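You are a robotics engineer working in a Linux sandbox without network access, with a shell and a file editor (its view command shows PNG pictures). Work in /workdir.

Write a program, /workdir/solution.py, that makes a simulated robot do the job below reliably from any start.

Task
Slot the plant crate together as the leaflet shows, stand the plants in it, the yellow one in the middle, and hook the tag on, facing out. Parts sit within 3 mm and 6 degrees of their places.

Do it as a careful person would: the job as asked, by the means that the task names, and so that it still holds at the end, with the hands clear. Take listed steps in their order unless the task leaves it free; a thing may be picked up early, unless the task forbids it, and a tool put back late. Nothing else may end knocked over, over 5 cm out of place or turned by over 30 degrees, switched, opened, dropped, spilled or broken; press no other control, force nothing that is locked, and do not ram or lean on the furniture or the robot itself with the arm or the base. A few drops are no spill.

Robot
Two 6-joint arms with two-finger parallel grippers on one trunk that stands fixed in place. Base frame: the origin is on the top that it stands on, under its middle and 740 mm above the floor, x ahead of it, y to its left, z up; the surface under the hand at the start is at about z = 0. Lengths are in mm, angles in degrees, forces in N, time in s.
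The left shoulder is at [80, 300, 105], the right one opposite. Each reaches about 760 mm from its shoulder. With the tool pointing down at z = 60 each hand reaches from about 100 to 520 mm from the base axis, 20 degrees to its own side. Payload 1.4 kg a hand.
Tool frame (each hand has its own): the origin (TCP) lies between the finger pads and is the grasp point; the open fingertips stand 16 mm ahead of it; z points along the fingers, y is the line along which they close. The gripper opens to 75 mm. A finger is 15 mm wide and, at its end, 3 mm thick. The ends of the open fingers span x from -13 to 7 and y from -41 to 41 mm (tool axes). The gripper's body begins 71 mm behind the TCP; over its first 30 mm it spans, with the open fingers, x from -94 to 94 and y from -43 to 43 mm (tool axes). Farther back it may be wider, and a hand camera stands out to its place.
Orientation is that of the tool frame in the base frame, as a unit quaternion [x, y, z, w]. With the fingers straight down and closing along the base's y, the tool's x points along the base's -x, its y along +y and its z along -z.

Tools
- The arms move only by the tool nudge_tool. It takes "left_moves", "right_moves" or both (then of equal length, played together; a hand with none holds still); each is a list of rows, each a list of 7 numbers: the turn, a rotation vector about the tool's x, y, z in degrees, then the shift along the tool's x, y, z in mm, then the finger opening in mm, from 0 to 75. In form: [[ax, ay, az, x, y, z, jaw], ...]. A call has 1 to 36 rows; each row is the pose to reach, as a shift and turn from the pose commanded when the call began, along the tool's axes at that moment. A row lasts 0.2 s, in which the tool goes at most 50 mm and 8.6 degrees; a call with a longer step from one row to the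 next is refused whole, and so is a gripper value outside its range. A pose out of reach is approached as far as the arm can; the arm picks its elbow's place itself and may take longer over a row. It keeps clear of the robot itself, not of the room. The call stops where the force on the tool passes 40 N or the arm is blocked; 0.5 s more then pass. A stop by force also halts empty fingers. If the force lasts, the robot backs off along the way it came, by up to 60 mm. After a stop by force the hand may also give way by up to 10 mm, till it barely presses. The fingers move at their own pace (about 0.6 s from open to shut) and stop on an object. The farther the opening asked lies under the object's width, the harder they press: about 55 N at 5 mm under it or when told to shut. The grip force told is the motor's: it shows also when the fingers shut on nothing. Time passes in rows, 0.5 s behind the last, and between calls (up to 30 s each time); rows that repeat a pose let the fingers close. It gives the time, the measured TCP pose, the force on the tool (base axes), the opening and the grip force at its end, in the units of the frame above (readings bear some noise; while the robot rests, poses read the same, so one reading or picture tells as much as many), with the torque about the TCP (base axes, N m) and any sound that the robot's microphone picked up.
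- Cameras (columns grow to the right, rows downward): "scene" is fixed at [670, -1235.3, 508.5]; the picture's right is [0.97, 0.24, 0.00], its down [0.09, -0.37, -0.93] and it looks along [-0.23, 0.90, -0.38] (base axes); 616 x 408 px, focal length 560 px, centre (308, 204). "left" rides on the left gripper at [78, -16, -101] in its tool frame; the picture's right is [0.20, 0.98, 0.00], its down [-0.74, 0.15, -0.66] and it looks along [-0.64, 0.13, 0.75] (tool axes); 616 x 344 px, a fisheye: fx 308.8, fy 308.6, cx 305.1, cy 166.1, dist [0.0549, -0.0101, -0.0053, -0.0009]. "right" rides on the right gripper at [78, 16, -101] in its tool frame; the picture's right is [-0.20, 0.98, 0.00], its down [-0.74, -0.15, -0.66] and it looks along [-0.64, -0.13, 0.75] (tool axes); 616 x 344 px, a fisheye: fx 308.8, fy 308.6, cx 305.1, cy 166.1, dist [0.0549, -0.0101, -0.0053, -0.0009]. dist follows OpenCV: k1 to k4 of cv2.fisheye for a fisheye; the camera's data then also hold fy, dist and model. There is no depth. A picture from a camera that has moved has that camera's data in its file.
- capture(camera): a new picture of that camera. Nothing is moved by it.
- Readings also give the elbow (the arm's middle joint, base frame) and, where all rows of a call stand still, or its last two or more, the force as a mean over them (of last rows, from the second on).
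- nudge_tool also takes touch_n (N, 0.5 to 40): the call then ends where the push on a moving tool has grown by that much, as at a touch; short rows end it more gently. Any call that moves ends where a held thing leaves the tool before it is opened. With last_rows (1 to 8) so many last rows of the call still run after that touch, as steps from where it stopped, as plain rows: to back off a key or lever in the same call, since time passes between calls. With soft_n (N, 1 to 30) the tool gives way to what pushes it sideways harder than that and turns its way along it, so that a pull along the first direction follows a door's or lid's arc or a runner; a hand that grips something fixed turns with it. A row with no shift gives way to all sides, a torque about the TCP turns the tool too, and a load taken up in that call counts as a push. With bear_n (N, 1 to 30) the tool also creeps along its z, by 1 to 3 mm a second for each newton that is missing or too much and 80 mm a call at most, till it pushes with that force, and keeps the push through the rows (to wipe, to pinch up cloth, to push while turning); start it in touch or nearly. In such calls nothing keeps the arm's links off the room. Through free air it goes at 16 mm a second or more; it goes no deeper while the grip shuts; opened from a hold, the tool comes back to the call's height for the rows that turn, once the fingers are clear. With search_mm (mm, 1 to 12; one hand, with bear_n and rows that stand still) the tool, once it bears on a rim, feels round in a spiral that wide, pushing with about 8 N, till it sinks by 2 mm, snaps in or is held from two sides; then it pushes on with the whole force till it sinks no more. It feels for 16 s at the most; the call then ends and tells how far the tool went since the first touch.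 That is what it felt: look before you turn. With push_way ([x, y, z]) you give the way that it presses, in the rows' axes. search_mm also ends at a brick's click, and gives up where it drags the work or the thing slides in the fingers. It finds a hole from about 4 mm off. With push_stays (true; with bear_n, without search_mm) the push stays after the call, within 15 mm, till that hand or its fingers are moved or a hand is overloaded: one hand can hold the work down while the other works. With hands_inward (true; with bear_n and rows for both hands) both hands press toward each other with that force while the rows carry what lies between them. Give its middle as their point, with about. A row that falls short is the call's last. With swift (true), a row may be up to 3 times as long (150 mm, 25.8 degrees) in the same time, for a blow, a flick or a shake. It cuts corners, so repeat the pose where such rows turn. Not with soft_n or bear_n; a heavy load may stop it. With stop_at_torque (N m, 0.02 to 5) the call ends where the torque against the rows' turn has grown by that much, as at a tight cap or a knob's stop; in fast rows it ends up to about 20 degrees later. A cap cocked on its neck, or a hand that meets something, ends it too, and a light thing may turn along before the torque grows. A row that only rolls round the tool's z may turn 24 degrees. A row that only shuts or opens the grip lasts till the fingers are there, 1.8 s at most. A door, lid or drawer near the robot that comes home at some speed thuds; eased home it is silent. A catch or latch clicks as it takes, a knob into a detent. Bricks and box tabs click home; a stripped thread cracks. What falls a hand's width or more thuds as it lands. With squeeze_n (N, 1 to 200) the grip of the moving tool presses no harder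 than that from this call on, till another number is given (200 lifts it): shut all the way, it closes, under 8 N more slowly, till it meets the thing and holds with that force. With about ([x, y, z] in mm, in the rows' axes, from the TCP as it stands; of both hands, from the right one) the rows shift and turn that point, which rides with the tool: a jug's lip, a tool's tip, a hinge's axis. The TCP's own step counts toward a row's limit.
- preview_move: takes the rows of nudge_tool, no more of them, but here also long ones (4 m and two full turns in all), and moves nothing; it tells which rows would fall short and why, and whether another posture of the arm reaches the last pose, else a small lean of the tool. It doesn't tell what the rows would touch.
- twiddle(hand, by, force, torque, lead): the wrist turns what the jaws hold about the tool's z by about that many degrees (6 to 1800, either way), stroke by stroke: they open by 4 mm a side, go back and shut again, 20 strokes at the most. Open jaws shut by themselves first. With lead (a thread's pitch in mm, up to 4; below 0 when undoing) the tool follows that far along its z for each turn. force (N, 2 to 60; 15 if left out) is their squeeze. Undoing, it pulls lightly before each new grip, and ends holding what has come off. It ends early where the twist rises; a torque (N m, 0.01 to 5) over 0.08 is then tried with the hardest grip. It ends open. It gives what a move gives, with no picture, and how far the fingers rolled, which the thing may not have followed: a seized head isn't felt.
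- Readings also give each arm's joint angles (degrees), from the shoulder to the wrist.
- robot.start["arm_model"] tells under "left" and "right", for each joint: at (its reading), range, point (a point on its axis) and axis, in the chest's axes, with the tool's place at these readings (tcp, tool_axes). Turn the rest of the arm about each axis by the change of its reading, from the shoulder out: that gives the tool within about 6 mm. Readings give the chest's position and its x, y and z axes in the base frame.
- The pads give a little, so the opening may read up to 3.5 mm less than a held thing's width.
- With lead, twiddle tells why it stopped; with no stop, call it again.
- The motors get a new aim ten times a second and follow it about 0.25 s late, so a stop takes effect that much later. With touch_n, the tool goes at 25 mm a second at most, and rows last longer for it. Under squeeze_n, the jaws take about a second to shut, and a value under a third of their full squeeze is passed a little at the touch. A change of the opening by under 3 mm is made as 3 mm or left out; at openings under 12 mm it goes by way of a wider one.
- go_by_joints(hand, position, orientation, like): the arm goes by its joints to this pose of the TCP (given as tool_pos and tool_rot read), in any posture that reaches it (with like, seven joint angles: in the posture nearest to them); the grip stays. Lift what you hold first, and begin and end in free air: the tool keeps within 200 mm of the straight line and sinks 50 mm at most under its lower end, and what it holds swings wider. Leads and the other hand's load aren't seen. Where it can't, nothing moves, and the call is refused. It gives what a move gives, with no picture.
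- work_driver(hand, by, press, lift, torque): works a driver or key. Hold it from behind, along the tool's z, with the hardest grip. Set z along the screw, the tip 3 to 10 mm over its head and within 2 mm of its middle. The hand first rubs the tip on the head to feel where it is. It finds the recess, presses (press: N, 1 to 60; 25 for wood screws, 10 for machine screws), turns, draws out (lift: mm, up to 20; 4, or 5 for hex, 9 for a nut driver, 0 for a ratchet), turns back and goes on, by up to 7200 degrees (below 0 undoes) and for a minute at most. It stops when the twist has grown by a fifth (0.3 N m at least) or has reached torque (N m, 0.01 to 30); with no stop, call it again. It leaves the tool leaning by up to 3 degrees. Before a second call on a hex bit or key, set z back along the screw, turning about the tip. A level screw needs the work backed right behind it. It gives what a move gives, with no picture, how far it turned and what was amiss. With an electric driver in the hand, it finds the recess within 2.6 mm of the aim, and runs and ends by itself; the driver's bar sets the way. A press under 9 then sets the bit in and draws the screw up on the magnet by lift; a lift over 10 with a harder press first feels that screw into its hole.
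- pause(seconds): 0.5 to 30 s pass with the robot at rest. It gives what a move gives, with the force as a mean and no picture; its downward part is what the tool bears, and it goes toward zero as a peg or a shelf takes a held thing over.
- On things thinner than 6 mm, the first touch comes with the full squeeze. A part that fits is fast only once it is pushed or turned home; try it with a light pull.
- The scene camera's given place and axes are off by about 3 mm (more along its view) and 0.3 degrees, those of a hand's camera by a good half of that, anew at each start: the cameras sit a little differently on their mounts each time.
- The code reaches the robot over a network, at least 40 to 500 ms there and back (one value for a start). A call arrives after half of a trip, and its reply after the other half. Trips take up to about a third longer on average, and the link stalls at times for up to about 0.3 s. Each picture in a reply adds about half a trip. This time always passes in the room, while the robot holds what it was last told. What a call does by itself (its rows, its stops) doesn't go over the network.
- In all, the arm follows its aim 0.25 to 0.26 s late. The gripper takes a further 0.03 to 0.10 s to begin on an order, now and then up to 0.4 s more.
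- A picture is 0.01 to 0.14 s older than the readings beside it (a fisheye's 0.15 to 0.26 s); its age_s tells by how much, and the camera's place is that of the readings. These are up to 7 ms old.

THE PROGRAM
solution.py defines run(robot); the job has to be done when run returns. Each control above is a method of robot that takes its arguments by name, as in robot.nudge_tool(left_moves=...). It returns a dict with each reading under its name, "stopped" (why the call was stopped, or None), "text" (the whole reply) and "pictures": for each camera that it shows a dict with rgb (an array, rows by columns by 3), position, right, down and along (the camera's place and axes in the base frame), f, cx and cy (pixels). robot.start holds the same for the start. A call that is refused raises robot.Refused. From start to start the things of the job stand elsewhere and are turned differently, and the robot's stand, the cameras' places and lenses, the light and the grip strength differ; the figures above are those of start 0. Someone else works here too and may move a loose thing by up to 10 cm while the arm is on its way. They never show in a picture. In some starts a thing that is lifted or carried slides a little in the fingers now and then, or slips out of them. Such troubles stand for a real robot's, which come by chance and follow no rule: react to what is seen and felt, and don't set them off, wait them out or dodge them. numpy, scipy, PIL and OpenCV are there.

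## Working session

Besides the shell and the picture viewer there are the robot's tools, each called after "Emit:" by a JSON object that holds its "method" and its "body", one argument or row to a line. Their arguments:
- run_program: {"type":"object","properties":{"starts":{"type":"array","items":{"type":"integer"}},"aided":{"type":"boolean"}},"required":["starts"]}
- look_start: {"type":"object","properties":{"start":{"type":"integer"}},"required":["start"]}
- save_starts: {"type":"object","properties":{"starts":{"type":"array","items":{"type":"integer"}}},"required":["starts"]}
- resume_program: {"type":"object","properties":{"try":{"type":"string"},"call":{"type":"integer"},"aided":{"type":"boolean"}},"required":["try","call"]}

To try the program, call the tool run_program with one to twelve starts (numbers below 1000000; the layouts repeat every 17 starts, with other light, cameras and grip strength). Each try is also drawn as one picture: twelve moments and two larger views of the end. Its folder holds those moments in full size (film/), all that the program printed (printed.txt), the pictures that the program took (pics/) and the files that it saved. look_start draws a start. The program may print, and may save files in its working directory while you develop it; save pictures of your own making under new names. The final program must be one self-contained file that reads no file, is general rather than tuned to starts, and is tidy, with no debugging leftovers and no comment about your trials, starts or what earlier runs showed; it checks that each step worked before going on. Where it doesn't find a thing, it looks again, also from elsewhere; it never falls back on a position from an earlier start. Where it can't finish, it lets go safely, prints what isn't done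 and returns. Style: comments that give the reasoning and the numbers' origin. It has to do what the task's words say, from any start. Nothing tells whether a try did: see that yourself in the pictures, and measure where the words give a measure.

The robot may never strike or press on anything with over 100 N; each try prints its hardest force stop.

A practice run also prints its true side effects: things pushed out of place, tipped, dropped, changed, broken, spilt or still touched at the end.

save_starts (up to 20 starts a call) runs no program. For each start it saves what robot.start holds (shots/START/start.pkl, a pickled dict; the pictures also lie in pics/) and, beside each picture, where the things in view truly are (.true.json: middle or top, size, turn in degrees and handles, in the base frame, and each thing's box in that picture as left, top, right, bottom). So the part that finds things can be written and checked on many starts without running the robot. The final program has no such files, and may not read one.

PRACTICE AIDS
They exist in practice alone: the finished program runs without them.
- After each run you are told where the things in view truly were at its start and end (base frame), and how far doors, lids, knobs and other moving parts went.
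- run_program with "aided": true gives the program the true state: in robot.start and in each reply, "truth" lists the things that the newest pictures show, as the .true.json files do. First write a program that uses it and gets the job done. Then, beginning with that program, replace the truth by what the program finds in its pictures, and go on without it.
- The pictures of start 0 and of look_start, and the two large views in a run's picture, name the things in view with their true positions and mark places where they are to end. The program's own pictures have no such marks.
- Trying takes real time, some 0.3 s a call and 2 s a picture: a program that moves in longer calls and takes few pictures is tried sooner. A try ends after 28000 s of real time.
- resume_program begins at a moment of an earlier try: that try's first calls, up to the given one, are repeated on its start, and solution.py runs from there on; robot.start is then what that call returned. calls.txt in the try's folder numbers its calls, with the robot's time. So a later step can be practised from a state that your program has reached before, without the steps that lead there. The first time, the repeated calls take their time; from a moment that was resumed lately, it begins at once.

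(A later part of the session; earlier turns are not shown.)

```bash
cd /workdir; cat src/e_job.py
```

```text
# ---------------------------------------------------------------- the job

CRAMPED = 35.  # the cost of a pose in which the hand has 2 mm of air on two sides
SEATED = (1, 1, 1, 1, 1, 2.5)  # how far a piece that went home may be from its place


class Seat:
    """A place in the crate, and the piece that has been fitted there."""

    def __init__(self, kind, at, after=(), blossom=None):
        self.kind, self.at, self.after, self.blossom, self.piece = kind, at, after, blossom, None
        self.hover = 80 - at[2, 3] if kind is POT else kind.rims[0] + 7  # a pot has to pass the posts

    def home(self):
        """Where the piece belongs on the floor, given how the pieces that bear it really stand."""
        if self.kind in (LONG, END):
            a, b = (seat.piece.at for seat in self.after)
            ends = []
            for post, other in (a, b), (b, a):
                bottoms = apply(post, [(5.9, GROOVE_OFFSET, POST_HEIGHT), (GROOVE_OFFSET, 5.9, POST_HEIGHT)])
                ends.append(bottoms[norm(bottoms - other[:3, 3], axis=1).argmin()])
            dx, dy, _ = ends[0] - ends[1]
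            return flat(*np.mean(ends, 0)[:2], np.degrees(np.arctan2(dy, dx)), FLOOR_TOP)
        if self.kind is TAG:
            top = apply(self.after[0].piece.at, [(0, 0, SLAT_HEIGHT)])[0]
            return flat(0, top[1], 0, top[2])
        return self.at


def crate_seats():
    """In the leaflet's order; the crate's front is its -y side."""
    posts = [Seat(POST, flat(x, y, yaw, FLOOR_TOP)) for x, y, yaw in MORTISES]
    longs = [Seat(LONG, flat(0, y, 0, FLOOR_TOP), after) for y, after in ((47.5, posts[::2]), (-47.5, posts[1::2]))]
    ends = [Seat(END, flat(x, 0, 90, FLOOR_TOP), after) for x, after in ((114.5, posts[:2]), (-114.5, posts[2:]))]
    # The near hole is the tightest for the hand, so it gets the nearest plant, which is held most steeply.
    pots = [Seat(POT, flat(x, 0, 0, POT_HOLE_BOTTOM), blossom=pink if x else yellow) for x in POT_HOLES]
    return posts + longs + ends + pots + [Seat(TAG, flat(0, -47.5, 0, FLOOR_TOP + SLAT_HEIGHT), longs[1:])]


class Job:
    # Survey rings: radius, height and tilt of the hand.  The first shows nearly all within reach.
    RINGS = (250, 180, 13), (180, 150, 0), (330, 200, 22)

    def __init__(self, robot):
        def pieces(kind, places):
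            return [Piece(kind.shape, at, kind) for at in places]

        kit = [('crate floor', [Piece(floor_shape())]),
               ('timber board', [Piece(rack_shape())] + pieces(POST, POST_SOCKETS)
                + pieces(LONG, LONG_HOLDERS) + pieces(END, END_HOLDERS)),
               ('plant board', [Piece(tray_shape())] + pieces(TAG, [TAG_ON_STAND]))]
        kit += [(name + ' plant', pieces(POT, [np.eye(4)])) for name in ('pink', 'yellow', 'other pink')]
        kit += [('loose part', [])]
        self.things = [Thing(name, slice(Belief.THINGS + 3 * i, Belief.THINGS + 3 * i + 3), parts)
                       for i, (name, parts) in enumerate(kit)]
        self.floor, self.rack, self.tray, *self.plants, self.loose = self.things
        self.blossom = {plant.pieces[0]: b for plant, b in zip(self.plants, (pink, yellow, pink))}
        self.seats = crate_seats()
        self.hand = Hand(robot, len(self.things))
        self.arm, self.belief = self.hand.arm, self.hand.belief
        self.held = self.goal = None  # the piece in the fingers, and the seat meant for it
        self.rng = np.random.default_rng(0)

    # ------------------------------------------------------------ the map

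    def bodies(self):
        return [(p, self.belief.place(t) @ p.at) for t in self.things if t.known for p in t.pieces]

    def space(self, *without):
        return Space(self.hand, self.bodies(), without)

    def in_the_way(self, camera, pieces):
        """All else that may hide the pieces, in that camera's frame."""
        bodies = self.bodies() + ([(self.held, self.belief.tool() @ self.belief.in_hand())] if self.held else [])
        return [(p.shape, inv(camera) @ T) for p, T in bodies if p not in pieces]

    def hand_skin(self, opening):
        if not self.held:
            return skin(opening)
        load = self.held.shape.skin()
        return skin(self.held.kind.width, np.c_[apply(self.belief.in_hand(), load[:, :3]), load[:, 3]])

    # ------------------------------------------------------------ moving

    def aimed(self):
        return self.arm.forward(self.hand.command + self.belief.offset)

    def route(self, start, end, opening, ground=0.):
        return self.space().route(start, end, self.hand_skin(opening), self.rng, ground)

    def travel(self, T, opening=None):
        """Up to cruising height and over to the point of it that is nearest to T."""
        hand = self.hand
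        opening = hand.jaw if opening is None else opening
        space, points = self.space(), self.hand_skin(max(opening, hand.jaw))
        first, last = (hand.joints(space.above(P, points)) for P in (self.aimed(), T))
        if norm(first - hand.command) > .5:
            hand.play(hand.rows(self.route(hand.command, first, hand.jaw), 20))
        hand.play(hand.rows(self.route(first, last, opening, CRUISE - 18)), None if self.held else opening)

    def move(self, T):
        self.hand.play(self.hand.rows(self.route(self.hand.command, self.hand.joints(T), self.hand.jaw), 20))

    def approach(self, T, away, rest=0):
        """From cruising height, or from near by, to T along the line from T + away."""
        start = self.hand.joints(shifted(T, away))
        self.hand.ease(T, away, self.route(self.hand.command, start, self.hand.jaw)[:-1], rest)

    # ------------------------------------------------------------ looking

    def match(self, view, pieces, where, least):
        """Whether the picture shows the pieces at where(x), or None if too little of them is in view."""
        expected, slope, spread = self.belief.expect(where)
        others = self.in_the_way(self.belief.camera(), pieces)
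        match = track(view, pieces, expected, spread, others, self.rng)
        if match.seen < least:
            return None
        if match.share < .58 or match.surprise > 35:
            return False
        if pieces[0].kind is POT and pieces[0] is not self.held:  # the pots are all alike
            if (blooms(view, match.T, self.blossom[pieces[0]]) is False
                    or any(shape is POT.shape and norm((T - match.T)[:3, 3]) < 40 for shape, T in others)):
                return False
        self.belief.update(expected, slope, spread, match)
        for piece, at in zip(pieces, match.places):
            piece.at = at
        return True

    def see(self, view, thing, least=None):
        """A loose thing creeps when it is touched; at second thought, it or the arm's errors have jumped."""
        for creep, sag in (.5, 0), (4, .4):
            self.belief.loosen(thing.slot, (creep, creep, .3 * creep))
            self.belief.loosen(Belief.OFFSET, (0, sag, sag, sag, sag, sag))
            seen = self.match(view, thing.pieces, lambda x: self.belief.place(thing, x), least or thing.ample)
            if seen is not False:
                break
        return seen

    def see_held(self, view):
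        """The pads fix the part sideways, but between them it can slide and swing."""
        for slide, swing in (.5, .5), (5, 5), (6, 20):
            self.belief.loosen(Belief.GRIP, (slide, .03, slide, .03, swing, .03))
            if self.held.kind is POT:
                self.belief.loosen(Belief.GRIP, (0, .3, 0, .5, 0, .5))
            seen = self.match(view, [self.held], lambda x: self.belief.tool(x) @ self.belief.in_hand(x), 25)
            if seen is not False:
                break
        return seen

    def look(self):
        view = self.hand.look()
        if self.held:
            self.check_grip()
            self.see_held(view)
        return view

    def look_at(self, point):
        """A picture that has the point just over the fingertips, taken from well above the work."""
        ways = np.array(list(itertools.product(range(0, 45, 5), range(230, 500, 30))))
        poses = np.array([aim(point, self.arm.bearing(point), tilt) @ pose(position=-far * SIGHT - CAMERA[:3, 3])
                          for tilt, far in ways])
        opening = self.hand.jaw if self.held else 75
        points = self.hand_skin(opening)
        cost = (self.space().cost(poses, points) + ways @ (.1, .1)
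                + np.maximum(CRUISE + 25 - lowest(poses, points), 0))
        self.travel(poses[cost.argmin()], opening)
        return self.look()

    def observe(self, thing):
        """Take a picture and bring the held part and the thing up to date."""
        view = self.look()
        if self.see(view, thing, 25) is False:  # its place is known closely, so a corner of it will do
            raise Moved(thing)
        return view

    def inspect(self, thing, piece):
        """Look over the thing before reaching in: from near by, the camera sees little of it."""
        view = self.look_at((self.belief.place(thing) @ piece.at)[:3, 3] * (1, 1, 0) + 30 * UP)
        if not self.see(view, thing):
            raise Moved(thing)
        group = (self.tray, *self.plants)
        for other in group if thing in group else ():
            if other.pieces and other is not thing:
                self.see(view, other)
        return view

    def refit(self, view, piece, spread):
        """Measure how one piece sits in the crate: whether it was found, or None if it hardly shows."""
        camera = self.belief.camera()
        frame = inv(camera) @ self.belief.place(self.floor)
        match = track(view, [Piece(piece.shape)], frame @ piece.at, np.diag(np.square(spread)),
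                      self.in_the_way(camera, [piece]), self.rng)
        if match.seen >= 20 and match.share >= .55:
            piece.at = inv(frame) @ match.T
            return True
        if piece.kind is POT:  # the slats hide the pot, but not its flowers
            return blooms(view, frame @ piece.at, self.blossom[piece])
        return None if match.seen < 30 else False

    def sweep(self, ring, bearings):
        """Pictures from along a ring round the arm's base, with the joint readings of each."""
        radius, height, tilt = ring
        poses = [aim(self.arm.around(b, radius, height), b, tilt) for b in bearings]
        self.travel(poses[0], 75)
        shots = []
        for T in poses:
            self.hand.play(self.hand.rows([self.hand.joints(T)]))
            shots.append((self.hand.look(), self.belief.q))
        return shots

    def locate(self, thing, shots, centre, reach):
        """Search the pictures for the thing, and put it on the map if its outline fits somewhere."""
        x = self.belief.x
        shots = [(view, self.arm.forward(q + self.belief.offset) @ CAMERA @ twist(x[Belief.MOUNT]))
                 for view, q in shots]
        plan, best = Plan(shots, centre, reach), (0, None, None)
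        if thing in self.plants:
            taken = [T[:2, 3] for p, T in self.bodies() if p.kind is POT and p not in thing.pieces]
            guesses = [g for g in plan.plants(self.blossom[thing.pieces[0]])
                       if all(norm(g[:2] - t) > 45 for t in taken)][:3]
        else:
            guesses = plan.outlines(thing.pieces)
        spread = np.diag(np.square([12, 12, 2, .6, .6, 2]))
        for guess in guesses:
            z = self.ground_at(guess[:2]) if thing in self.plants else 0.
            place = flat(*guess, z)
            sights = [(view, camera, inv(camera) @ place, self.in_the_way(camera, thing.pieces))
                      for view, camera in shots]
            sights.sort(key=lambda s: -Samples(s[0], posed(thing.pieces, s[2]), s[3]).weight.sum() / norm(s[2][:3, 3]))
            for view, camera, expected, others in sights[:2]:
                match = track(view, thing.pieces, expected, spread, others, self.rng)
                if match.seen > thing.ample and match.share > max(.6, best[0]):
                    best = match.share, camera @ match.T, z
        if best[0]:
            _, T, thing.z = best
            yaw = yaw_of(T)
            if thing is self.floor:  # the same both ways round: its front is the side the kit is laid out to
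                front = yaw_of(self.belief.place(self.floor if thing.known else self.rack))
                if len(thing.pieces) < 12:
                    yaw = front + (yaw - front + 90) % 180 - 90
            # At this low angle, a degree of doubt in the camera's pitch is 3 % of the distance.
            out = (T[:3, 3] - self.arm.base) * (1, 1, 0)
            self.belief.reset(thing.slot, (*T[:2, 3], yaw), (.015 * norm(out), .015 * norm(out), 2))
            self.belief.P[thing.slot, thing.slot] += np.outer(.03 * out, .03 * out)
            thing.known = True
        return bool(best[0])

    def ground_at(self, xy):
        local = np.abs(inv(self.belief.place(self.tray)) @ (*xy, 0, 1))
        return BOARD_TOP if self.tray.known and local[0] < 120 and local[1] < 150 else 0.

    def survey(self):
        bearings = np.arange(-60, 61, 15.)
        shots = self.sweep(self.RINGS[0], bearings)
        for ring in self.RINGS[1:]:
            bearings = bearings[::-1]
            shots += self.sweep(ring, bearings)
            if not self.rack.known:
                level_camera(self.belief, shots)
            for thing in self.rack, self.floor, self.tray, *self.plants:
                if not thing.known and (thing is self.rack or self.rack.known):
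                    self.locate(thing, shots, self.arm.around(0, 350, 0), 520)
            if all(thing.known for thing in self.things if thing.pieces):
                return
        raise GiveUp('not found: ' + ', '.join(t.name for t in self.things if t.pieces and not t.known))

    def find_again(self, thing):
        """Somebody may have moved it: look from above, then from farther and farther round."""
        centre = self.belief.place(thing)[:3, 3]
        view = self.look_at(centre + 30 * UP)
        self.belief.loosen(thing.slot, (6, 6, 2))
        if self.see(view, thing):
            return
        if self.locate(thing, [(view, self.belief.q)], centre, 320) and self.see(view, thing):
            return
        bearing, shots = self.arm.bearing(centre), []
        rings = sorted(self.RINGS, key=lambda ring: abs(ring[0] + 120 - norm(centre - self.arm.base)))
        for ring, span in zip(rings, (15, 30, 60)):
            shots += self.sweep(ring, np.unique(np.clip(bearing + np.arange(-span, span + 1, 15), -75, 65)))
            if self.locate(thing, shots, centre, 320 + 3 * span):
                return
        raise GiveUp('the %s cannot be found' % thing.name)

    # ------------------------------------------------------------ choosing grasps

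    def rate(self, kind, place, grasps, space, opening, lift, lean=0.):
        """Cost of each grasp on a part at that place, and the turn of the part that gives it."""
        ways = np.array(list(itertools.product(kind.yaws, np.unique([-lean, 0, lean]))))
< truncated lines 290-292 >
...ening))
                + .5 * space.cost(shifted(T, lift), skin(kind.width)) + np.abs(ways[:, 1:]))
        return cost.min(0), turns[cost.argmin(0)]

    def rate_seat(self, seat, grasps):
        kind = seat.kind
        return self.rate(kind, self.belief.place(self.floor) @ seat.home(), grasps, self.space(),
                         kind.release, (seat.hover + 16) * UP)

    def way_out(self, thing, piece):
        """Up out of the holder; where that is free, also inward, as the arm reaches higher there."""
        kind, place = piece.kind, self.belief.place(thing) @ piece.at
        if thing is self.floor:
            return (kind.rims[0] + 12) * UP
        inward = unit((self.arm.base - place[:3, 3]) * (1, 1, 0))
        free = {POT: 12 * inward, TAG: 22 * (inward @ place[:3, 0]) * place[:3, 0]}
        return kind.lift * UP + free.get(kind, 0)

    def open_seats(self, kind, piece=None):
        return [s for s in self.seats if s.kind is kind and not s.piece
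                and (piece is None or s.blossom is self.blossom.get(piece))]

    def sources(self, kind):
        """The pieces still to be fitted, each with the thing it is on, nearest first."""
        fitted = [s.piece for s in self.seats]
        return sorted(((t, p) for t in self.things for p in t.of(kind) if p not in fitted),
                      key=lambda s: norm((self.belief.place(s[0]) @ s[1].at)[:3, 3] - self.arm.base))

    def choose(self, kind):
        """The next piece, with the thing it is on, its turn, its grasp and its seat."""
        sources, seats = self.sources(kind), self.open_seats(kind)
        grasps, extra = (np.array(column) for column in zip(*kind.grasps))

        def take_cost(t, p, space):
            lean = 3.5 * (kind in (LONG, END) and t is self.rack)  # a holder lets a slat lean by 5 degrees
            return self.rate(kind, self.belief.place(t) @ p.at, grasps, space, kind.opening, self.way_out(t, p), lean)

        takes = [take_cost(t, p, self.space(p)) for t, p in sources]
        puts = np.array([self.rate_seat(seat, grasps)[0] for seat in seats])
        if kind is POT:
            # One that is too far for a grasp that also suits the crate is taken anyhow, and set down nearer.
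            for (seat, put), (source, take) in itertools.product(zip(seats, puts), zip(sources, takes)):
                cost = take[0] + extra + np.minimum(put, 2 * CRAMPED)
                if seat.blossom is self.blossom[source[1]] and cost.min() < 4 * CRAMPED:
                    return (*source, take[1][cost.argmin()], grasps[cost.argmin()], seat)
            raise GiveUp('no plant is within reach')
        # Each of the others must keep a seat that it can be taken to once its neighbours are gone.
        cleared = self.space(*(p for _, p in sources))
        later = np.array([take_cost(t, p, cleared)[0] for t, p in sources])[:, None] + puts + extra
        now = np.array([take for take, _ in takes])[:, None] + puts + extra
        later = np.minimum(later.min(2), 1000)
        total, i, j = min((now[i, j].min() + later[order, range(len(seats))].sum() - later[i, j], i, j)
                          for order in itertools.permutations(range(len(sources))) for j, i in enumerate(order))
        if np.isinf(total):
            raise GiveUp('no grasp takes a %s to its place' % kind.name)
        best = now[i, j].argmin()
        return (*sources[i], takes[i][1][best], grasps[best], seats[j])

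    # ------------------------------------------------------------ taking and putting

    def check_grip(self):
        if abs(self.hand.width - self.held.kind.width + 1) > 3.5:
            name, self.held = self.held.kind.name, None
            raise GiveUp('a %s has left the fingers' % name)

    def take(self, thing, piece, turned, grasp):
        kind, hand, belief = piece.kind, self.hand, self.belief

        def target():
            return belief.place(thing) @ piece.at @ turned @ grasp

        self.travel(backed(target(), kind.run_in), kind.opening)
        if kind in (POT, TAG):
            self.move(backed(target(), kind.run_in))
        before = target()
        self.observe(thing)
        if norm((target() - before)[:3, 3]) > 30:
            raise Retry('the %s is not where it seemed' % thing.name)
        lift = self.way_out(thing, piece)
        for _ in range(4):
            self.approach(target(), -kind.run_in * target()[:3, 2], 9)  # at rest, the arm sags for 2 s
            self.observe(thing)
            hand.learn(belief.tool())
            miss = untwist(inv(target()) @ belief.tool())
            if abs(miss[1]) < (2.5 if kind is POT else 1.2) and norm(miss[:3]) < 3.5:
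                break
        hand.set_jaw(0, squeeze_n=kind.squeeze)
        hand.set_jaw(0)
        if abs(hand.width - kind.width + 1) > 3.5:
            hand.set_jaw(kind.opening)
            hand.slide(-kind.run_in * belief.tool()[:3, 2])
            raise Retry('the fingers did not close on the %s' % kind.name)
        # The pads square the part up; along them it sits as far off as the hand was.
        miss = untwist(inv(target()) @ belief.tool())
        belief.grasp, self.held = inv(grasp), piece
        piece.settle(np.eye(4))
        belief.reset(Belief.GRIP, (-miss[0], 0, -miss[2], 0, -miss[4], 0), (1.5, .15, 1.5, .25, 1, .25))
        thing.pieces.remove(piece)
        belief.loosen(thing.slot, (2, 2, .5))
        hand.slide(lift)
        self.look()

    def let_go(self, thing):
        """Open where the held part stands and draw back; it now belongs to the thing."""
        hand, belief, piece = self.hand, self.belief, self.held
        piece.settle(inv(belief.place(thing)) @ belief.tool() @ belief.in_hand())
        hand.relax()
        hand.set_jaw(piece.kind.release, squeeze_n=200)
        self.held = None
        thing.pieces.append(piece)
        hand.slide(-piece.kind.run_in * belief.tool()[:3, 2])
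        return piece

    def put(self):
        kind, belief = self.held.kind, self.belief
        self.inspect(self.floor, self.floor.pieces[0])
        grasp = inv(belief.in_hand())[None]
        ratings = [(seat, *self.rate_seat(seat, grasp)) for seat in self.open_seats(kind, self.held)]
        seat, cost, turns = min(ratings, key=lambda r: r[1][0] - 20 * (r[0] is self.goal))
        if kind is POT and cost[0] > CRAMPED and (grasp[0, 2, 2] > -.8 or np.isinf(cost[0])):
            return self.set_down()
        if np.isinf(cost[0]):
            raise GiveUp('the %s cannot be brought to its place' % kind.name)
        height = self.insert(seat, turns[0])
        seat.piece = self.let_go(self.floor)
        seat.piece.settle(seat.home() @ turns[0])
        if not self.refit(self.observe(self.floor), seat.piece, SEATED) or height > 2.5:
            self.confirm(self.inspect(self.floor, seat.piece), seat, height > 2.5 and kind is not POT)

    def confirm(self, view, seat, doubtful=False):
        """A piece that is seen out of its seat has to be taken again."""
        piece = seat.piece
        if doubtful or self.refit(view, piece, SEATED) is False:
            if not self.refit(view, piece, (3, 3, 15, 4, 4, 6)):
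                seat.piece = None
                raise GiveUp('a %s has left its place' % seat.kind.name)
            error = untwist(inv(piece.rest) @ piece.at)
            if norm(error[:3]) > 3 or norm(error[3:]) > 6:
                seat.piece = None
                piece.settle(piece.at)
                raise Retry('a %s is not home' % seat.kind.name)

    def insert(self, seat, turned):
        """Peck at the rim, lightly, till the part goes in; then press it home.

        Sliding about on the rim would only rock the posts.  So after each miss the hand
        rises, corrects what the picture showed, and comes down again.
        """
        kind, hand, belief = seat.kind, self.hand, self.belief
        foot = flat(z=kind.foot)

        def tool_for(x, y, yaw, height):
            return belief.place(self.floor) @ seat.home() @ turned @ flat(x, y, yaw, height) @ inv(belief.in_hand())

        def measure():
            """x, y, yaw and height of the part's foot against its home."""
            self.observe(self.floor)
            E = inv(belief.place(self.floor) @ seat.home() @ turned @ foot) @ belief.tool() @ belief.in_hand() @ foot
            return np.array([E[0, 3], E[1, 3], yaw_of(E), E[2, 3]])

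        def margin(error):
            """Positive where the part would go in."""
            across = np.abs(error[..., 1]) + kind.play[2] * np.abs(np.radians(error[..., 2]))
            return np.minimum(kind.play[0] - np.abs(error[..., 0]), kind.play[1] - across)

        # What the camera may have got wrong, weighted by how well it explains the misses so far.
        biases = self.rng.normal(size=(600, 3)) * kind.doubt
        odds = np.ones(len(biases))

        def chances(error):
            return np.clip(.5 + margin(error[..., None, :3] + biases), 0, 1)

        def descend(error):
            for rim in kind.rims:
                hand.slide(-(error[3] - rim + 6) * UP, 2)
                error = measure()
                if error[3] > rim - 3:
                    break
            return error

        entry, hover = kind.rims[0], seat.hover
        self.travel(tool_for(0, 0, 0, hover + 14))
        measure()
        for _ in range(3):
            self.approach(tool_for(0, 0, 0, hover), 14 * UP)
            error = measure()
            hand.learn(belief.tool())
            if kind is not POT or margin(error) > -2.5:
                break
        wish, patience = np.zeros(3), 0
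        for count in range(24):
            hand.ease(tool_for(*wish, entry + 3.5), (hover - entry + 7) * UP)
            before = measure()
            hand.learn(belief.tool(), max(1 / (count + 1.4), .35))  # a running mean
            patience += 1
            if chances(before) @ odds < (.8 - .1 * patience) * (chances(wish) @ odds):
                continue
            error = descend(before)
            if error[3] < kind.rims[-1] - 3:
                break
            odds *= 1 - .85 * chances(before)
            wish, patience = -biases[(chances(-biases) @ odds).argmax()], 0
        else:
            raise Retry('the %s does not go in' % kind.name)
        # The arm gives about 0.6 N for each mm that the command lies beyond the seat.  Where it is
        # blocked it slides off sideways, so the push ends there: the part drops the last bit by itself.
        for beyond in (2,) if kind is POT else (3, 6, 6, 6):
            hand.slide(-(error[3] + beyond) * UP, 6)
            error = measure()
            if error[3] < 1.5 or norm(error[:2]) > 4:
                break
        if error[3] > 8:
            raise Retry('the %s does not go home' % kind.name)
        return max(error[3], 0)

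    def set_down(self):
        """Stand the held part on a free spot, where it can be taken again from above."""
        belief, kind = self.belief, self.held.kind
        space, grasp, load = self.space(), inv(belief.in_hand()), kind.shape.skin()
        heading = np.degrees(np.arctan2(-grasp[0, 1], grasp[1, 1]))
        best = np.inf, None
        for bearing, radius in itertools.product(range(-70, 20, 5), range(330, 500, 30)):
            xy = self.arm.around(bearing, radius, 0)[:2]
            grounds = {self.ground_at(xy + d) for d in rectangle(0, 0, 60, 60)}
            place = flat(*xy, bearing - heading, max(grounds) - load[:, 2].min())
            if len(grounds) == 1 and space.gaps(place, load + (0, 0, 25, 0)).min() > 22:
                cost, turns = self.rate(kind, place, grasp[None], space, kind.opening, 30 * UP)
                total = cost[0] + norm(place[:3, 3] - belief.tool()[:3, 3]) / 50
                if total < best[0]:
                    best = total, place @ turns[0]
        if best[1] is None:
            raise GiveUp('there is no room to set the %s down' % kind.name)
        place = best[1]
        self.travel(shifted(place, 25 * UP) @ inv(belief.in_hand()))
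        self.see(self.look(), self.tray)
        self.approach(shifted(place, -5 * UP) @ inv(belief.in_hand()), 30 * UP)
        spot = next(t for t in self.plants if not t.pieces) if kind is POT else self.loose
        spot.z, spot.known = place[2, 3], True
        belief.reset(spot.slot, (*(belief.tool() @ belief.in_hand())[:2, 3], yaw_of(place)), (4, 4, 1))
        self.let_go(spot).settle(np.eye(4))

    def withdraw(self):
        """Out of whatever the hand is in, the way it came."""
        T = self.belief.tool()
        low = lowest(T, self.hand_skin(self.hand.jaw)[-len(self.held.shape.skin()) if self.held else 0:])
        if low < 80:
            with contextlib.suppress(Retry):  # then the way up to cruising height has to do
                self.hand.relax()
                self.hand.slide((85 - low) * UP if self.held else -45 * T[:3, 2])

    # ------------------------------------------------------------ the whole

    def step(self):
        """Fit the next part in the leaflet's order; after the last one, look over the crate."""
        kind = self.held.kind if self.held else next(seat.kind for seat in self.seats if not seat.piece)
        if not self.held:
            if kind in (POT, TAG):
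                self.inspect(*self.sources(kind)[0])
            *pick, self.goal = self.choose(kind)
            self.take(*pick)
        self.put()

    def do(self):
        self.survey()
        troubles, missing = {}, None
        while True:
            done = sum(bool(seat.piece) for seat in self.seats)
            try:
                if missing:
                    self.find_again(missing)
                    missing = None
                if done == len(self.seats):
                    view = self.inspect(self.floor, self.floor.pieces[0])
                    for seat in self.seats:
                        self.confirm(view, seat)
                    return
                self.step()
            except Retry as why:
                troubles[done] = troubles.get(done, 0) + 1
                if troubles[done] > 8:
                    raise GiveUp(why)
                print('Trying again:', why)
                missing = why.thing if isinstance(why, Moved) else missing
                self.withdraw()

    def leave(self):
        """Set down what is still held, and take the hand away from the work."""
        with contextlib.suppress(Retry, GiveUp):
            if self.held:
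                self.withdraw()
                self.set_down()
        with contextlib.suppress(Retry):
            self.travel(aim(self.arm.around(-30, 250, 180), -30, 13), self.hand.jaw if self.held else 75)


def run(robot):
    job = Job(robot)
    try:
        job.do()
        print('The crate is built, planted and tagged.')
    except (GiveUp, Retry) as why:
        left = [seat.kind.name for seat in job.seats if not seat.piece]
        print('Stopped: %s.  Not done: %s.' % (why, ', '.join(left) or 'the last check'))
    job.leave()
```

Emit:
{"method": "run_program", "body": {
  "starts": [5,4,6,8,9,10]
}}

```text
start 5: the program ran to its end; ended at 797 s after 416 calls; force stops 0; side effects: none; picture: runs/015_start5/film.png
truly, at the start (base frame, mm): crate floor middle [409.0, -272.0, 10.0], turned -59.0 degrees; grooved corner post middle [85.0, -69.0, 44.0], turned -45.0 degrees; grooved corner post middle [122.0, -105.0, 44.0], turned 45.0 degrees; grooved corner post middle [159.0, -142.0, 44.0], turned 45.0 degrees; grooved corner post middle [195.0, -179.0, 44.0], turned -45.0 degrees; long slat middle [303.0, 39.0, 33.0], turned -45.0 degrees; long slat middle [260.0, -4.0, 33.0], turned -45.0 degrees; end slat middle [163.0, -19.0, 33.0], turned -45.0 degrees; end slat middle [245.0, -101.0, 33.0], turned -45.0 degrees; pink dwarf dianthus middle [613.0, -445.0, 54.0], turned 32.0 degrees; yellow dwarf dianthus middle [693.0, -537.0, 54.0], turned 102.0 degrees; pink dwarf dianthus middle [725.0, -435.0, 54.0], turned 172.0 degrees; chalk tag middle [568.0, -544.0, 34.0], turned -58.0 degrees; crate timber board middle [218.0, -46.0, 10.0], turned -45.0 degrees; crate plant board middle [653.0, -491.0, 24.0], turned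 -58.0 degrees; plant crate leaflet middle [655.0, -54.0, 133.0], turned -43.0 degrees
truly, at the end (base frame, mm): crate floor middle [409.0, -272.0, 10.0], turned -59.0 degrees; grooved corner post middle [313.0, -199.0, 44.0], turned -58.0 degrees; grooved corner post middle [429.0, -390.0, 44.0], turned 30.0 degrees; grooved corner post middle [390.0, -153.0, 44.0], turned -148.0 degrees; grooved corner post middle [506.0, -344.0, 44.0], turned 121.0 degrees; long slat middle [369.0, -295.0, 45.0], turned 121.0 degrees; long slat middle [450.0, -246.0, 45.0], turned 121.0 degrees; end slat middle [351.0, -174.0, 45.0], turned -149.0 degrees; end slat middle [470.0, -369.0, 45.0], turned 31.0 degrees; pink dwarf dianthus middle [376.0, -216.0, 54.0], turned 94.0 degrees; yellow dwarf dianthus middle [411.0, -272.0, 54.0], turned 164.0 degrees; pink dwarf dianthus middle [443.0, -329.0, 54.0], turned -155.0 degrees; chalk tag middle [369.0, -294.0, 56.0], turned -59.0 degrees; crate plant board middle [652.0, -492.0, 24.0], turned -58.0 degrees; crate timber board middle [218.0, -46.0, 10.0], turned -45.0 degrees; plant crate leaflet middle [655.0, -54.0, 133.0], turned -43.0 degrees
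The crate is built, planted and tagged.

start 4: the program ran to its end; ended at 877 s after 427 calls; force stops 0; side effects: none; picture: runs/015_start4/film.png
truly, at the start (base frame, mm): crate floor middle [465.0, -197.0, 10.0], turned -43.0 degrees; grooved corner post middle [145.0, -81.0, 44.0], turned 46.0 degrees; grooved corner post middle [183.0, -117.0, 44.0], turned 46.0 degrees; grooved corner post middle [220.0, -153.0, 44.0], turned -44.0 degrees; long slat middle [323.0, 67.0, 33.0], turned -44.0 degrees; long slat middle [281.0, 23.0, 33.0], turned -44.0 degrees; end slat middle [184.0, 6.0, 33.0], turned -44.0 degrees; end slat middle [268.0, -74.0, 33.0], turned -44.0 degrees; pink dwarf dianthus middle [601.0, -393.0, 54.0], turned 56.0 degrees; yellow dwarf dianthus middle [711.0, -444.0, 54.0], turned 126.0 degrees; pink dwarf dianthus middle [698.0, -339.0, 54.0], turned -164.0 degrees; chalk tag middle [600.0, -501.0, 34.0], turned -34.0 degrees; crate plant board middle [656.0, -419.0, 24.0], turned -34.0 degrees; plant crate leaflet middle [548.0, 84.0, 133.0], turned -49.0 degrees; crate timber board middle [240.0, -20.0, 10.0], turned -44.0 degrees
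truly, at the end (base frame, mm): crate floor middle [465.0, -197.0, 10.0], turned -43.0 degrees; grooved corner post middle [577.0, -240.0, 44.0], turned 136.0 degrees; grooved corner post middle [515.0, -306.0, 44.0], turned 47.0 degrees; grooved corner post middle [352.0, -154.0, 44.0], turned -42.0 degrees; grooved corner post middle [413.0, -88.0, 44.0], turned -133.0 degrees; long slat middle [432.0, -231.0, 45.0], turned 137.0 degrees; long slat middle [497.0, -161.0, 45.0], turned 137.0 degrees; end slat middle [548.0, -274.0, 45.0], turned -133.0 degrees; end slat middle [380.0, -119.0, 45.0], turned 47.0 degrees; pink dwarf dianthus middle [416.0, -153.0, 54.0], turned 118.0 degrees; yellow dwarf dianthus middle [466.0, -196.0, 54.0], turned 171.0 degrees; pink dwarf dianthus middle [513.0, -243.0, 54.0], turned -157.0 degrees; chalk tag middle [432.0, -230.0, 56.0], turned -43.0 degrees; plant crate leaflet middle [548.0, 84.0, 133.0], turned -49.0 degrees; crate timber board middle [240.0, -20.0, 10.0], turned -44.0 degrees; crate plant board middle [656.0, -419.0, 24.0], turned -34.0 degrees
The crate is built, planted and tagged.

start 6: the program ran to its end; ended at 716 s after 392 calls; force stops 0; side effects: none; picture: runs/015_start6/film.png
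truly, at the start (base frame, mm): crate floor middle [422.0, -243.0, 10.0], turned -17.0 degrees; grooved corner post middle [81.0, -81.0, 44.0], turned -42.0 degrees; grooved corner post middle [119.0, -116.0, 44.0], turned 48.0 degrees; grooved corner post middle [158.0, -151.0, 44.0], turned 48.0 degrees; grooved corner post middle [196.0, -186.0, 44.0], turned -42.0 degrees; long slat middle [293.0, 37.0, 33.0], turned -42.0 degrees; long slat middle [253.0, -8.0, 33.0], turned -42.0 degrees; end slat middle [156.0, -28.0, 33.0], turned -42.0 degrees; end slat middle [242.0, -106.0, 33.0], turned -42.0 degrees; pink dwarf dianthus middle [594.0, -504.0, 54.0], turned 71.0 degrees; yellow dwarf dianthus middle [714.0, -525.0, 54.0], turned 141.0 degrees; pink dwarf dianthus middle [674.0, -427.0, 54.0], turned -149.0 degrees; chalk tag middle [621.0, -609.0, 34.0], turned -19.0 degrees; crate timber board middle [212.0, -52.0, 10.0], turned -42.0 degrees; plant crate leaflet middle [643.0, -57.0, 133.0], turned -48.0 degrees
truly, at the end (base frame, mm): crate floor middle [422.0, -243.0, 10.0], turned -17.0 degrees; grooved corner post middle [542.0, -233.0, 44.0], turned 163.0 degrees; grooved corner post middle [328.0, -168.0, 44.0], turned -108.0 degrees; grooved corner post middle [516.0, -319.0, 44.0], turned 72.0 degrees; grooved corner post middle [302.0, -253.0, 44.0], turned -17.0 degrees; long slat middle [408.0, -287.0, 45.0], turned 163.0 degrees; long slat middle [435.0, -198.0, 45.0], turned 163.0 degrees; end slat middle [531.0, -277.0, 45.0], turned -107.0 degrees; end slat middle [312.0, -209.0, 45.0], turned 73.0 degrees; pink dwarf dianthus middle [359.0, -225.0, 54.0], turned 146.0 degrees; yellow dwarf dianthus middle [421.0, -242.0, 54.0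], turned -131.0 degrees; pink dwarf dianthus middle [483.0, -264.0, 54.0], turned -105.0 degrees; chalk tag middle [408.0, -287.0, 56.0], turned -17.0 degrees; crate timber board middle [212.0, -53.0, 10.0], turned -42.0 degrees; crate plant board middle [654.0, -514.0, 24.0], turned -19.0 degrees; plant crate leaflet middle [643.0, -57.0, 133.0], turned -48.0 degrees
The crate is built, planted and tagged.

start 8: the program ran to its end; ended at 767 s after 413 calls; force stops 0; side effects: none; picture: runs/015_start8/film.png
truly, at the start (base frame, mm): crate floor middle [401.0, -331.0, 10.0], turned -51.0 degrees; grooved corner post middle [93.0, -103.0, 44.0], turned -37.0 degrees; grooved corner post middle [134.0, -134.0, 44.0], turned 53.0 degrees; grooved corner post middle [176.0, -166.0, 44.0], turned 53.0 degrees; grooved corner post middle [217.0, -197.0, 44.0], turned -37.0 degrees; long slat middle [293.0, 34.0, 33.0], turned -37.0 degrees; long slat middle [257.0, -14.0, 33.0], turned -37.0 degrees; end slat middle [163.0, -43.0, 33.0], turned -37.0 degrees; end slat middle [255.0, -113.0, 33.0], turned -37.0 degrees; pink dwarf dianthus middle [607.0, -461.0, 54.0], turned 33.0 degrees; yellow dwarf dianthus middle [690.0, -550.0, 54.0], turned 103.0 degrees; pink dwarf dianthus middle [718.0, -448.0, 54.0], turned 173.0 degrees; chalk tag middle [565.0, -561.0, 34.0], turned -57.0 degrees; crate timber board middle [221.0, -62.0, 10.0], turned -37.0 degrees; plant crate leaflet middle [654.0, -73.0, 133.0], turned -44.0 degrees; crate plant board middle [648.0, -506.0, 24.0], turned -57.0 degrees
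truly, at the end (base frame, mm): crate floor middle [401.0, -331.0, 10.0], turned -51.0 degrees; grooved corner post middle [507.0, -389.0, 44.0], turned 128.0 degrees; grooved corner post middle [365.0, -216.0, 44.0], turned -140.0 degrees; grooved corner post middle [437.0, -446.0, 44.0], turned 38.0 degrees; grooved corner post middle [295.0, -273.0, 44.0], turned -51.0 degrees; long slat middle [365.0, -361.0, 45.0], turned 129.0 degrees; long slat middle [438.0, -300.0, 45.0], turned 129.0 degrees; end slat middle [329.0, -243.0, 45.0], turned -141.0 degrees; end slat middle [474.0, -420.0, 45.0], turned 40.0 degrees; pink dwarf dianthus middle [359.0, -281.0, 54.0], turned 88.0 degrees; yellow dwarf dianthus middle [401.0, -332.0, 54.0], turned 173.0 degrees; pink dwarf dianthus middle [442.0, -383.0, 54.0], turned -130.0 degrees; chalk tag middle [365.0, -360.0, 56.0], turned -50.0 degrees; crate timber board middle [222.0, -61.0, 10.0], turned -37.0 degrees; crate plant board middle [647.0, -506.0, 24.0], turned -57.0 degrees
The crate is built, planted and tagged.

start 9: the program ran to its end; ended at 833 s after 435 calls; force stops 0; side effects: none; picture: runs/015_start9/film.png
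truly, at the start (base frame, mm): crate floor middle [405.0, -281.0, 10.0], turned -36.0 degrees; grooved corner post middle [82.0, -78.0, 44.0], turned -51.0 degrees; grooved corner post middle [115.0, -118.0, 44.0], turned 39.0 degrees; grooved corner post middle [148.0, -158.0, 44.0], turned 39.0 degrees; grooved corner post middle [181.0, -199.0, 44.0], turned -51.0 degrees; long slat middle [310.0, 8.0, 33.0], turned -51.0 degrees; long slat middle [263.0, -31.0, 33.0], turned -51.0 degrees; end slat middle [164.0, -36.0, 33.0], turned -51.0 degrees; end slat middle [238.0, -126.0, 33.0], turned -51.0 degrees; pink dwarf dianthus middle [611.0, -458.0, 54.0], turned 61.0 degrees; yellow dwarf dianthus middle [725.0, -500.0, 54.0], turned 131.0 degrees; pink dwarf dianthus middle [703.0, -396.0, 54.0], turned -159.0 degrees; chalk tag middle [619.0, -566.0, 34.0], turned -29.0 degrees; crate timber board middle [217.0, -69.0, 10.0], turned -51.0 degrees; crate plant board middle [668.0, -479.0, 24.0], turned -29.0 degrees; plant crate leaflet middle [670.0, -59.0, 133.0], turned -46.0 degrees
truly, at the end (base frame, mm): crate floor middle [405.0, -281.0, 10.0], turned -36.0 degrees; grooved corner post middle [522.0, -311.0, 44.0], turned 143.0 degrees; grooved corner post middle [468.0, -383.0, 44.0], turned 53.0 degrees; grooved corner post middle [288.0, -251.0, 44.0], turned -35.0 degrees; grooved corner post middle [341.0, -178.0, 44.0], turned -126.0 degrees; long slat middle [377.0, -319.0, 45.0], turned 144.0 degrees; long slat middle [433.0, -242.0, 45.0], turned 144.0 degrees; end slat middle [497.0, -348.0, 45.0], turned -126.0 degrees; end slat middle [312.0, -214.0, 45.0], turned 54.0 degrees; pink dwarf dianthus middle [352.0, -244.0, 54.0],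 turned 145.0 degrees; yellow dwarf dianthus middle [406.0, -282.0, 54.0], turned -160.0 degrees; pink dwarf dianthus middle [458.0, -321.0, 54.0], turned -105.0 degrees; chalk tag middle [378.0, -318.0, 56.0], turned -36.0 degrees; crate timber board middle [216.0, -69.0, 10.0], turned -51.0 degrees; crate plant board middle [668.0, -479.0, 24.0], turned -29.0 degrees
The crate is built, planted and tagged.

start 10: the program ran to its end; ended at 284 s after 161 calls; force stops 0; side effects: none; picture: runs/015_start10/film.png
truly, at the start (base frame, mm): crate floor middle [416.0, -321.0, 10.0], turned -48.0 degrees; grooved corner post middle [87.0, -78.0, 44.0], turned -51.0 degrees; grooved corner post middle [119.0, -119.0, 44.0], turned 39.0 degrees; grooved corner post middle [152.0, -160.0, 44.0], turned 39.0 degrees; grooved corner post middle [184.0, -200.0, 44.0], turned -51.0 degrees; long slat middle [315.0, 4.0, 33.0], turned -51.0 degrees; long slat middle [268.0, -33.0, 33.0], turned -51.0 degrees; end slat middle [170.0, -38.0, 33.0], turned -51.0 degrees; end slat middle [242.0, -129.0, 33.0], turned -51.0 degrees; pink dwarf dianthus middle [619.0, -459.0, 54.0], turned 44.0 degrees; yellow dwarf dianthus middle [717.0, -531.0, 54.0], turned 114.0 degrees; pink dwarf dianthus middle [726.0, -425.0, 54.0], turned -176.0 degrees; chalk tag middle [596.0, -564.0, 34.0], turned -46.0 degrees; crate timber board middle [221.0, -71.0, 10.0], turned -51.0 degrees; plant crate leaflet middle [616.0, -27.0, 133.0], turned -48.0 degrees; crate plant board middle [668.0, -495.0, 24.0], turned -46.0 degrees
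truly, at the end (base frame, mm): crate floor middle [416.0, -321.0, 10.0], turned -48.0 degrees; grooved corner post middle [525.0, -373.0, 44.0], turned 132.0 degrees; grooved corner post middle [458.0, -434.0, 44.0], turned 42.0 degrees; grooved corner post middle [307.0, -268.0, 44.0], turned -47.0 degrees; grooved corner post middle [374.0, -208.0, 44.0], turned -138.0 degrees; long slat middle [315.0, 4.0, 33.0], turned -51.0 degrees; long slat middle [270.0, -35.0, 33.0], turned -51.0 degrees; end slat middle [169.0, -38.0, 33.0], turned -51.0 degrees; end slat middle [242.0, -129.0, 33.0], turned -51.0 degrees; pink dwarf dianthus middle [619.0, -459.0, 54.0], turned 44.0 degrees; yellow dwarf dianthus middle [717.0, -531.0, 54.0], turned 114.0 degrees; pink dwarf dianthus middle [726.0, -425.0, 54.0], turned -176.0 degrees; chalk tag middle [596.0, -564.0, 34.0], turned -46.0 degrees; plant crate leaflet middle [616.0, -27.0, 133.0], turned -48.0 degrees; crate timber board middle [221.0, -71.0, 10.0], turned -51.0 degrees; crate plant board middle [668.0, -495.0, 24.0], turned -46.0 degrees
Trying again: stopped in row 4 (right hand): the held thing left the tool; the commanded pose is now the measured one
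Stopped: a long slat has left the fingers.  Not done: long slat, long slat, end slat, end slat, plant, plant, plant, tag.
```

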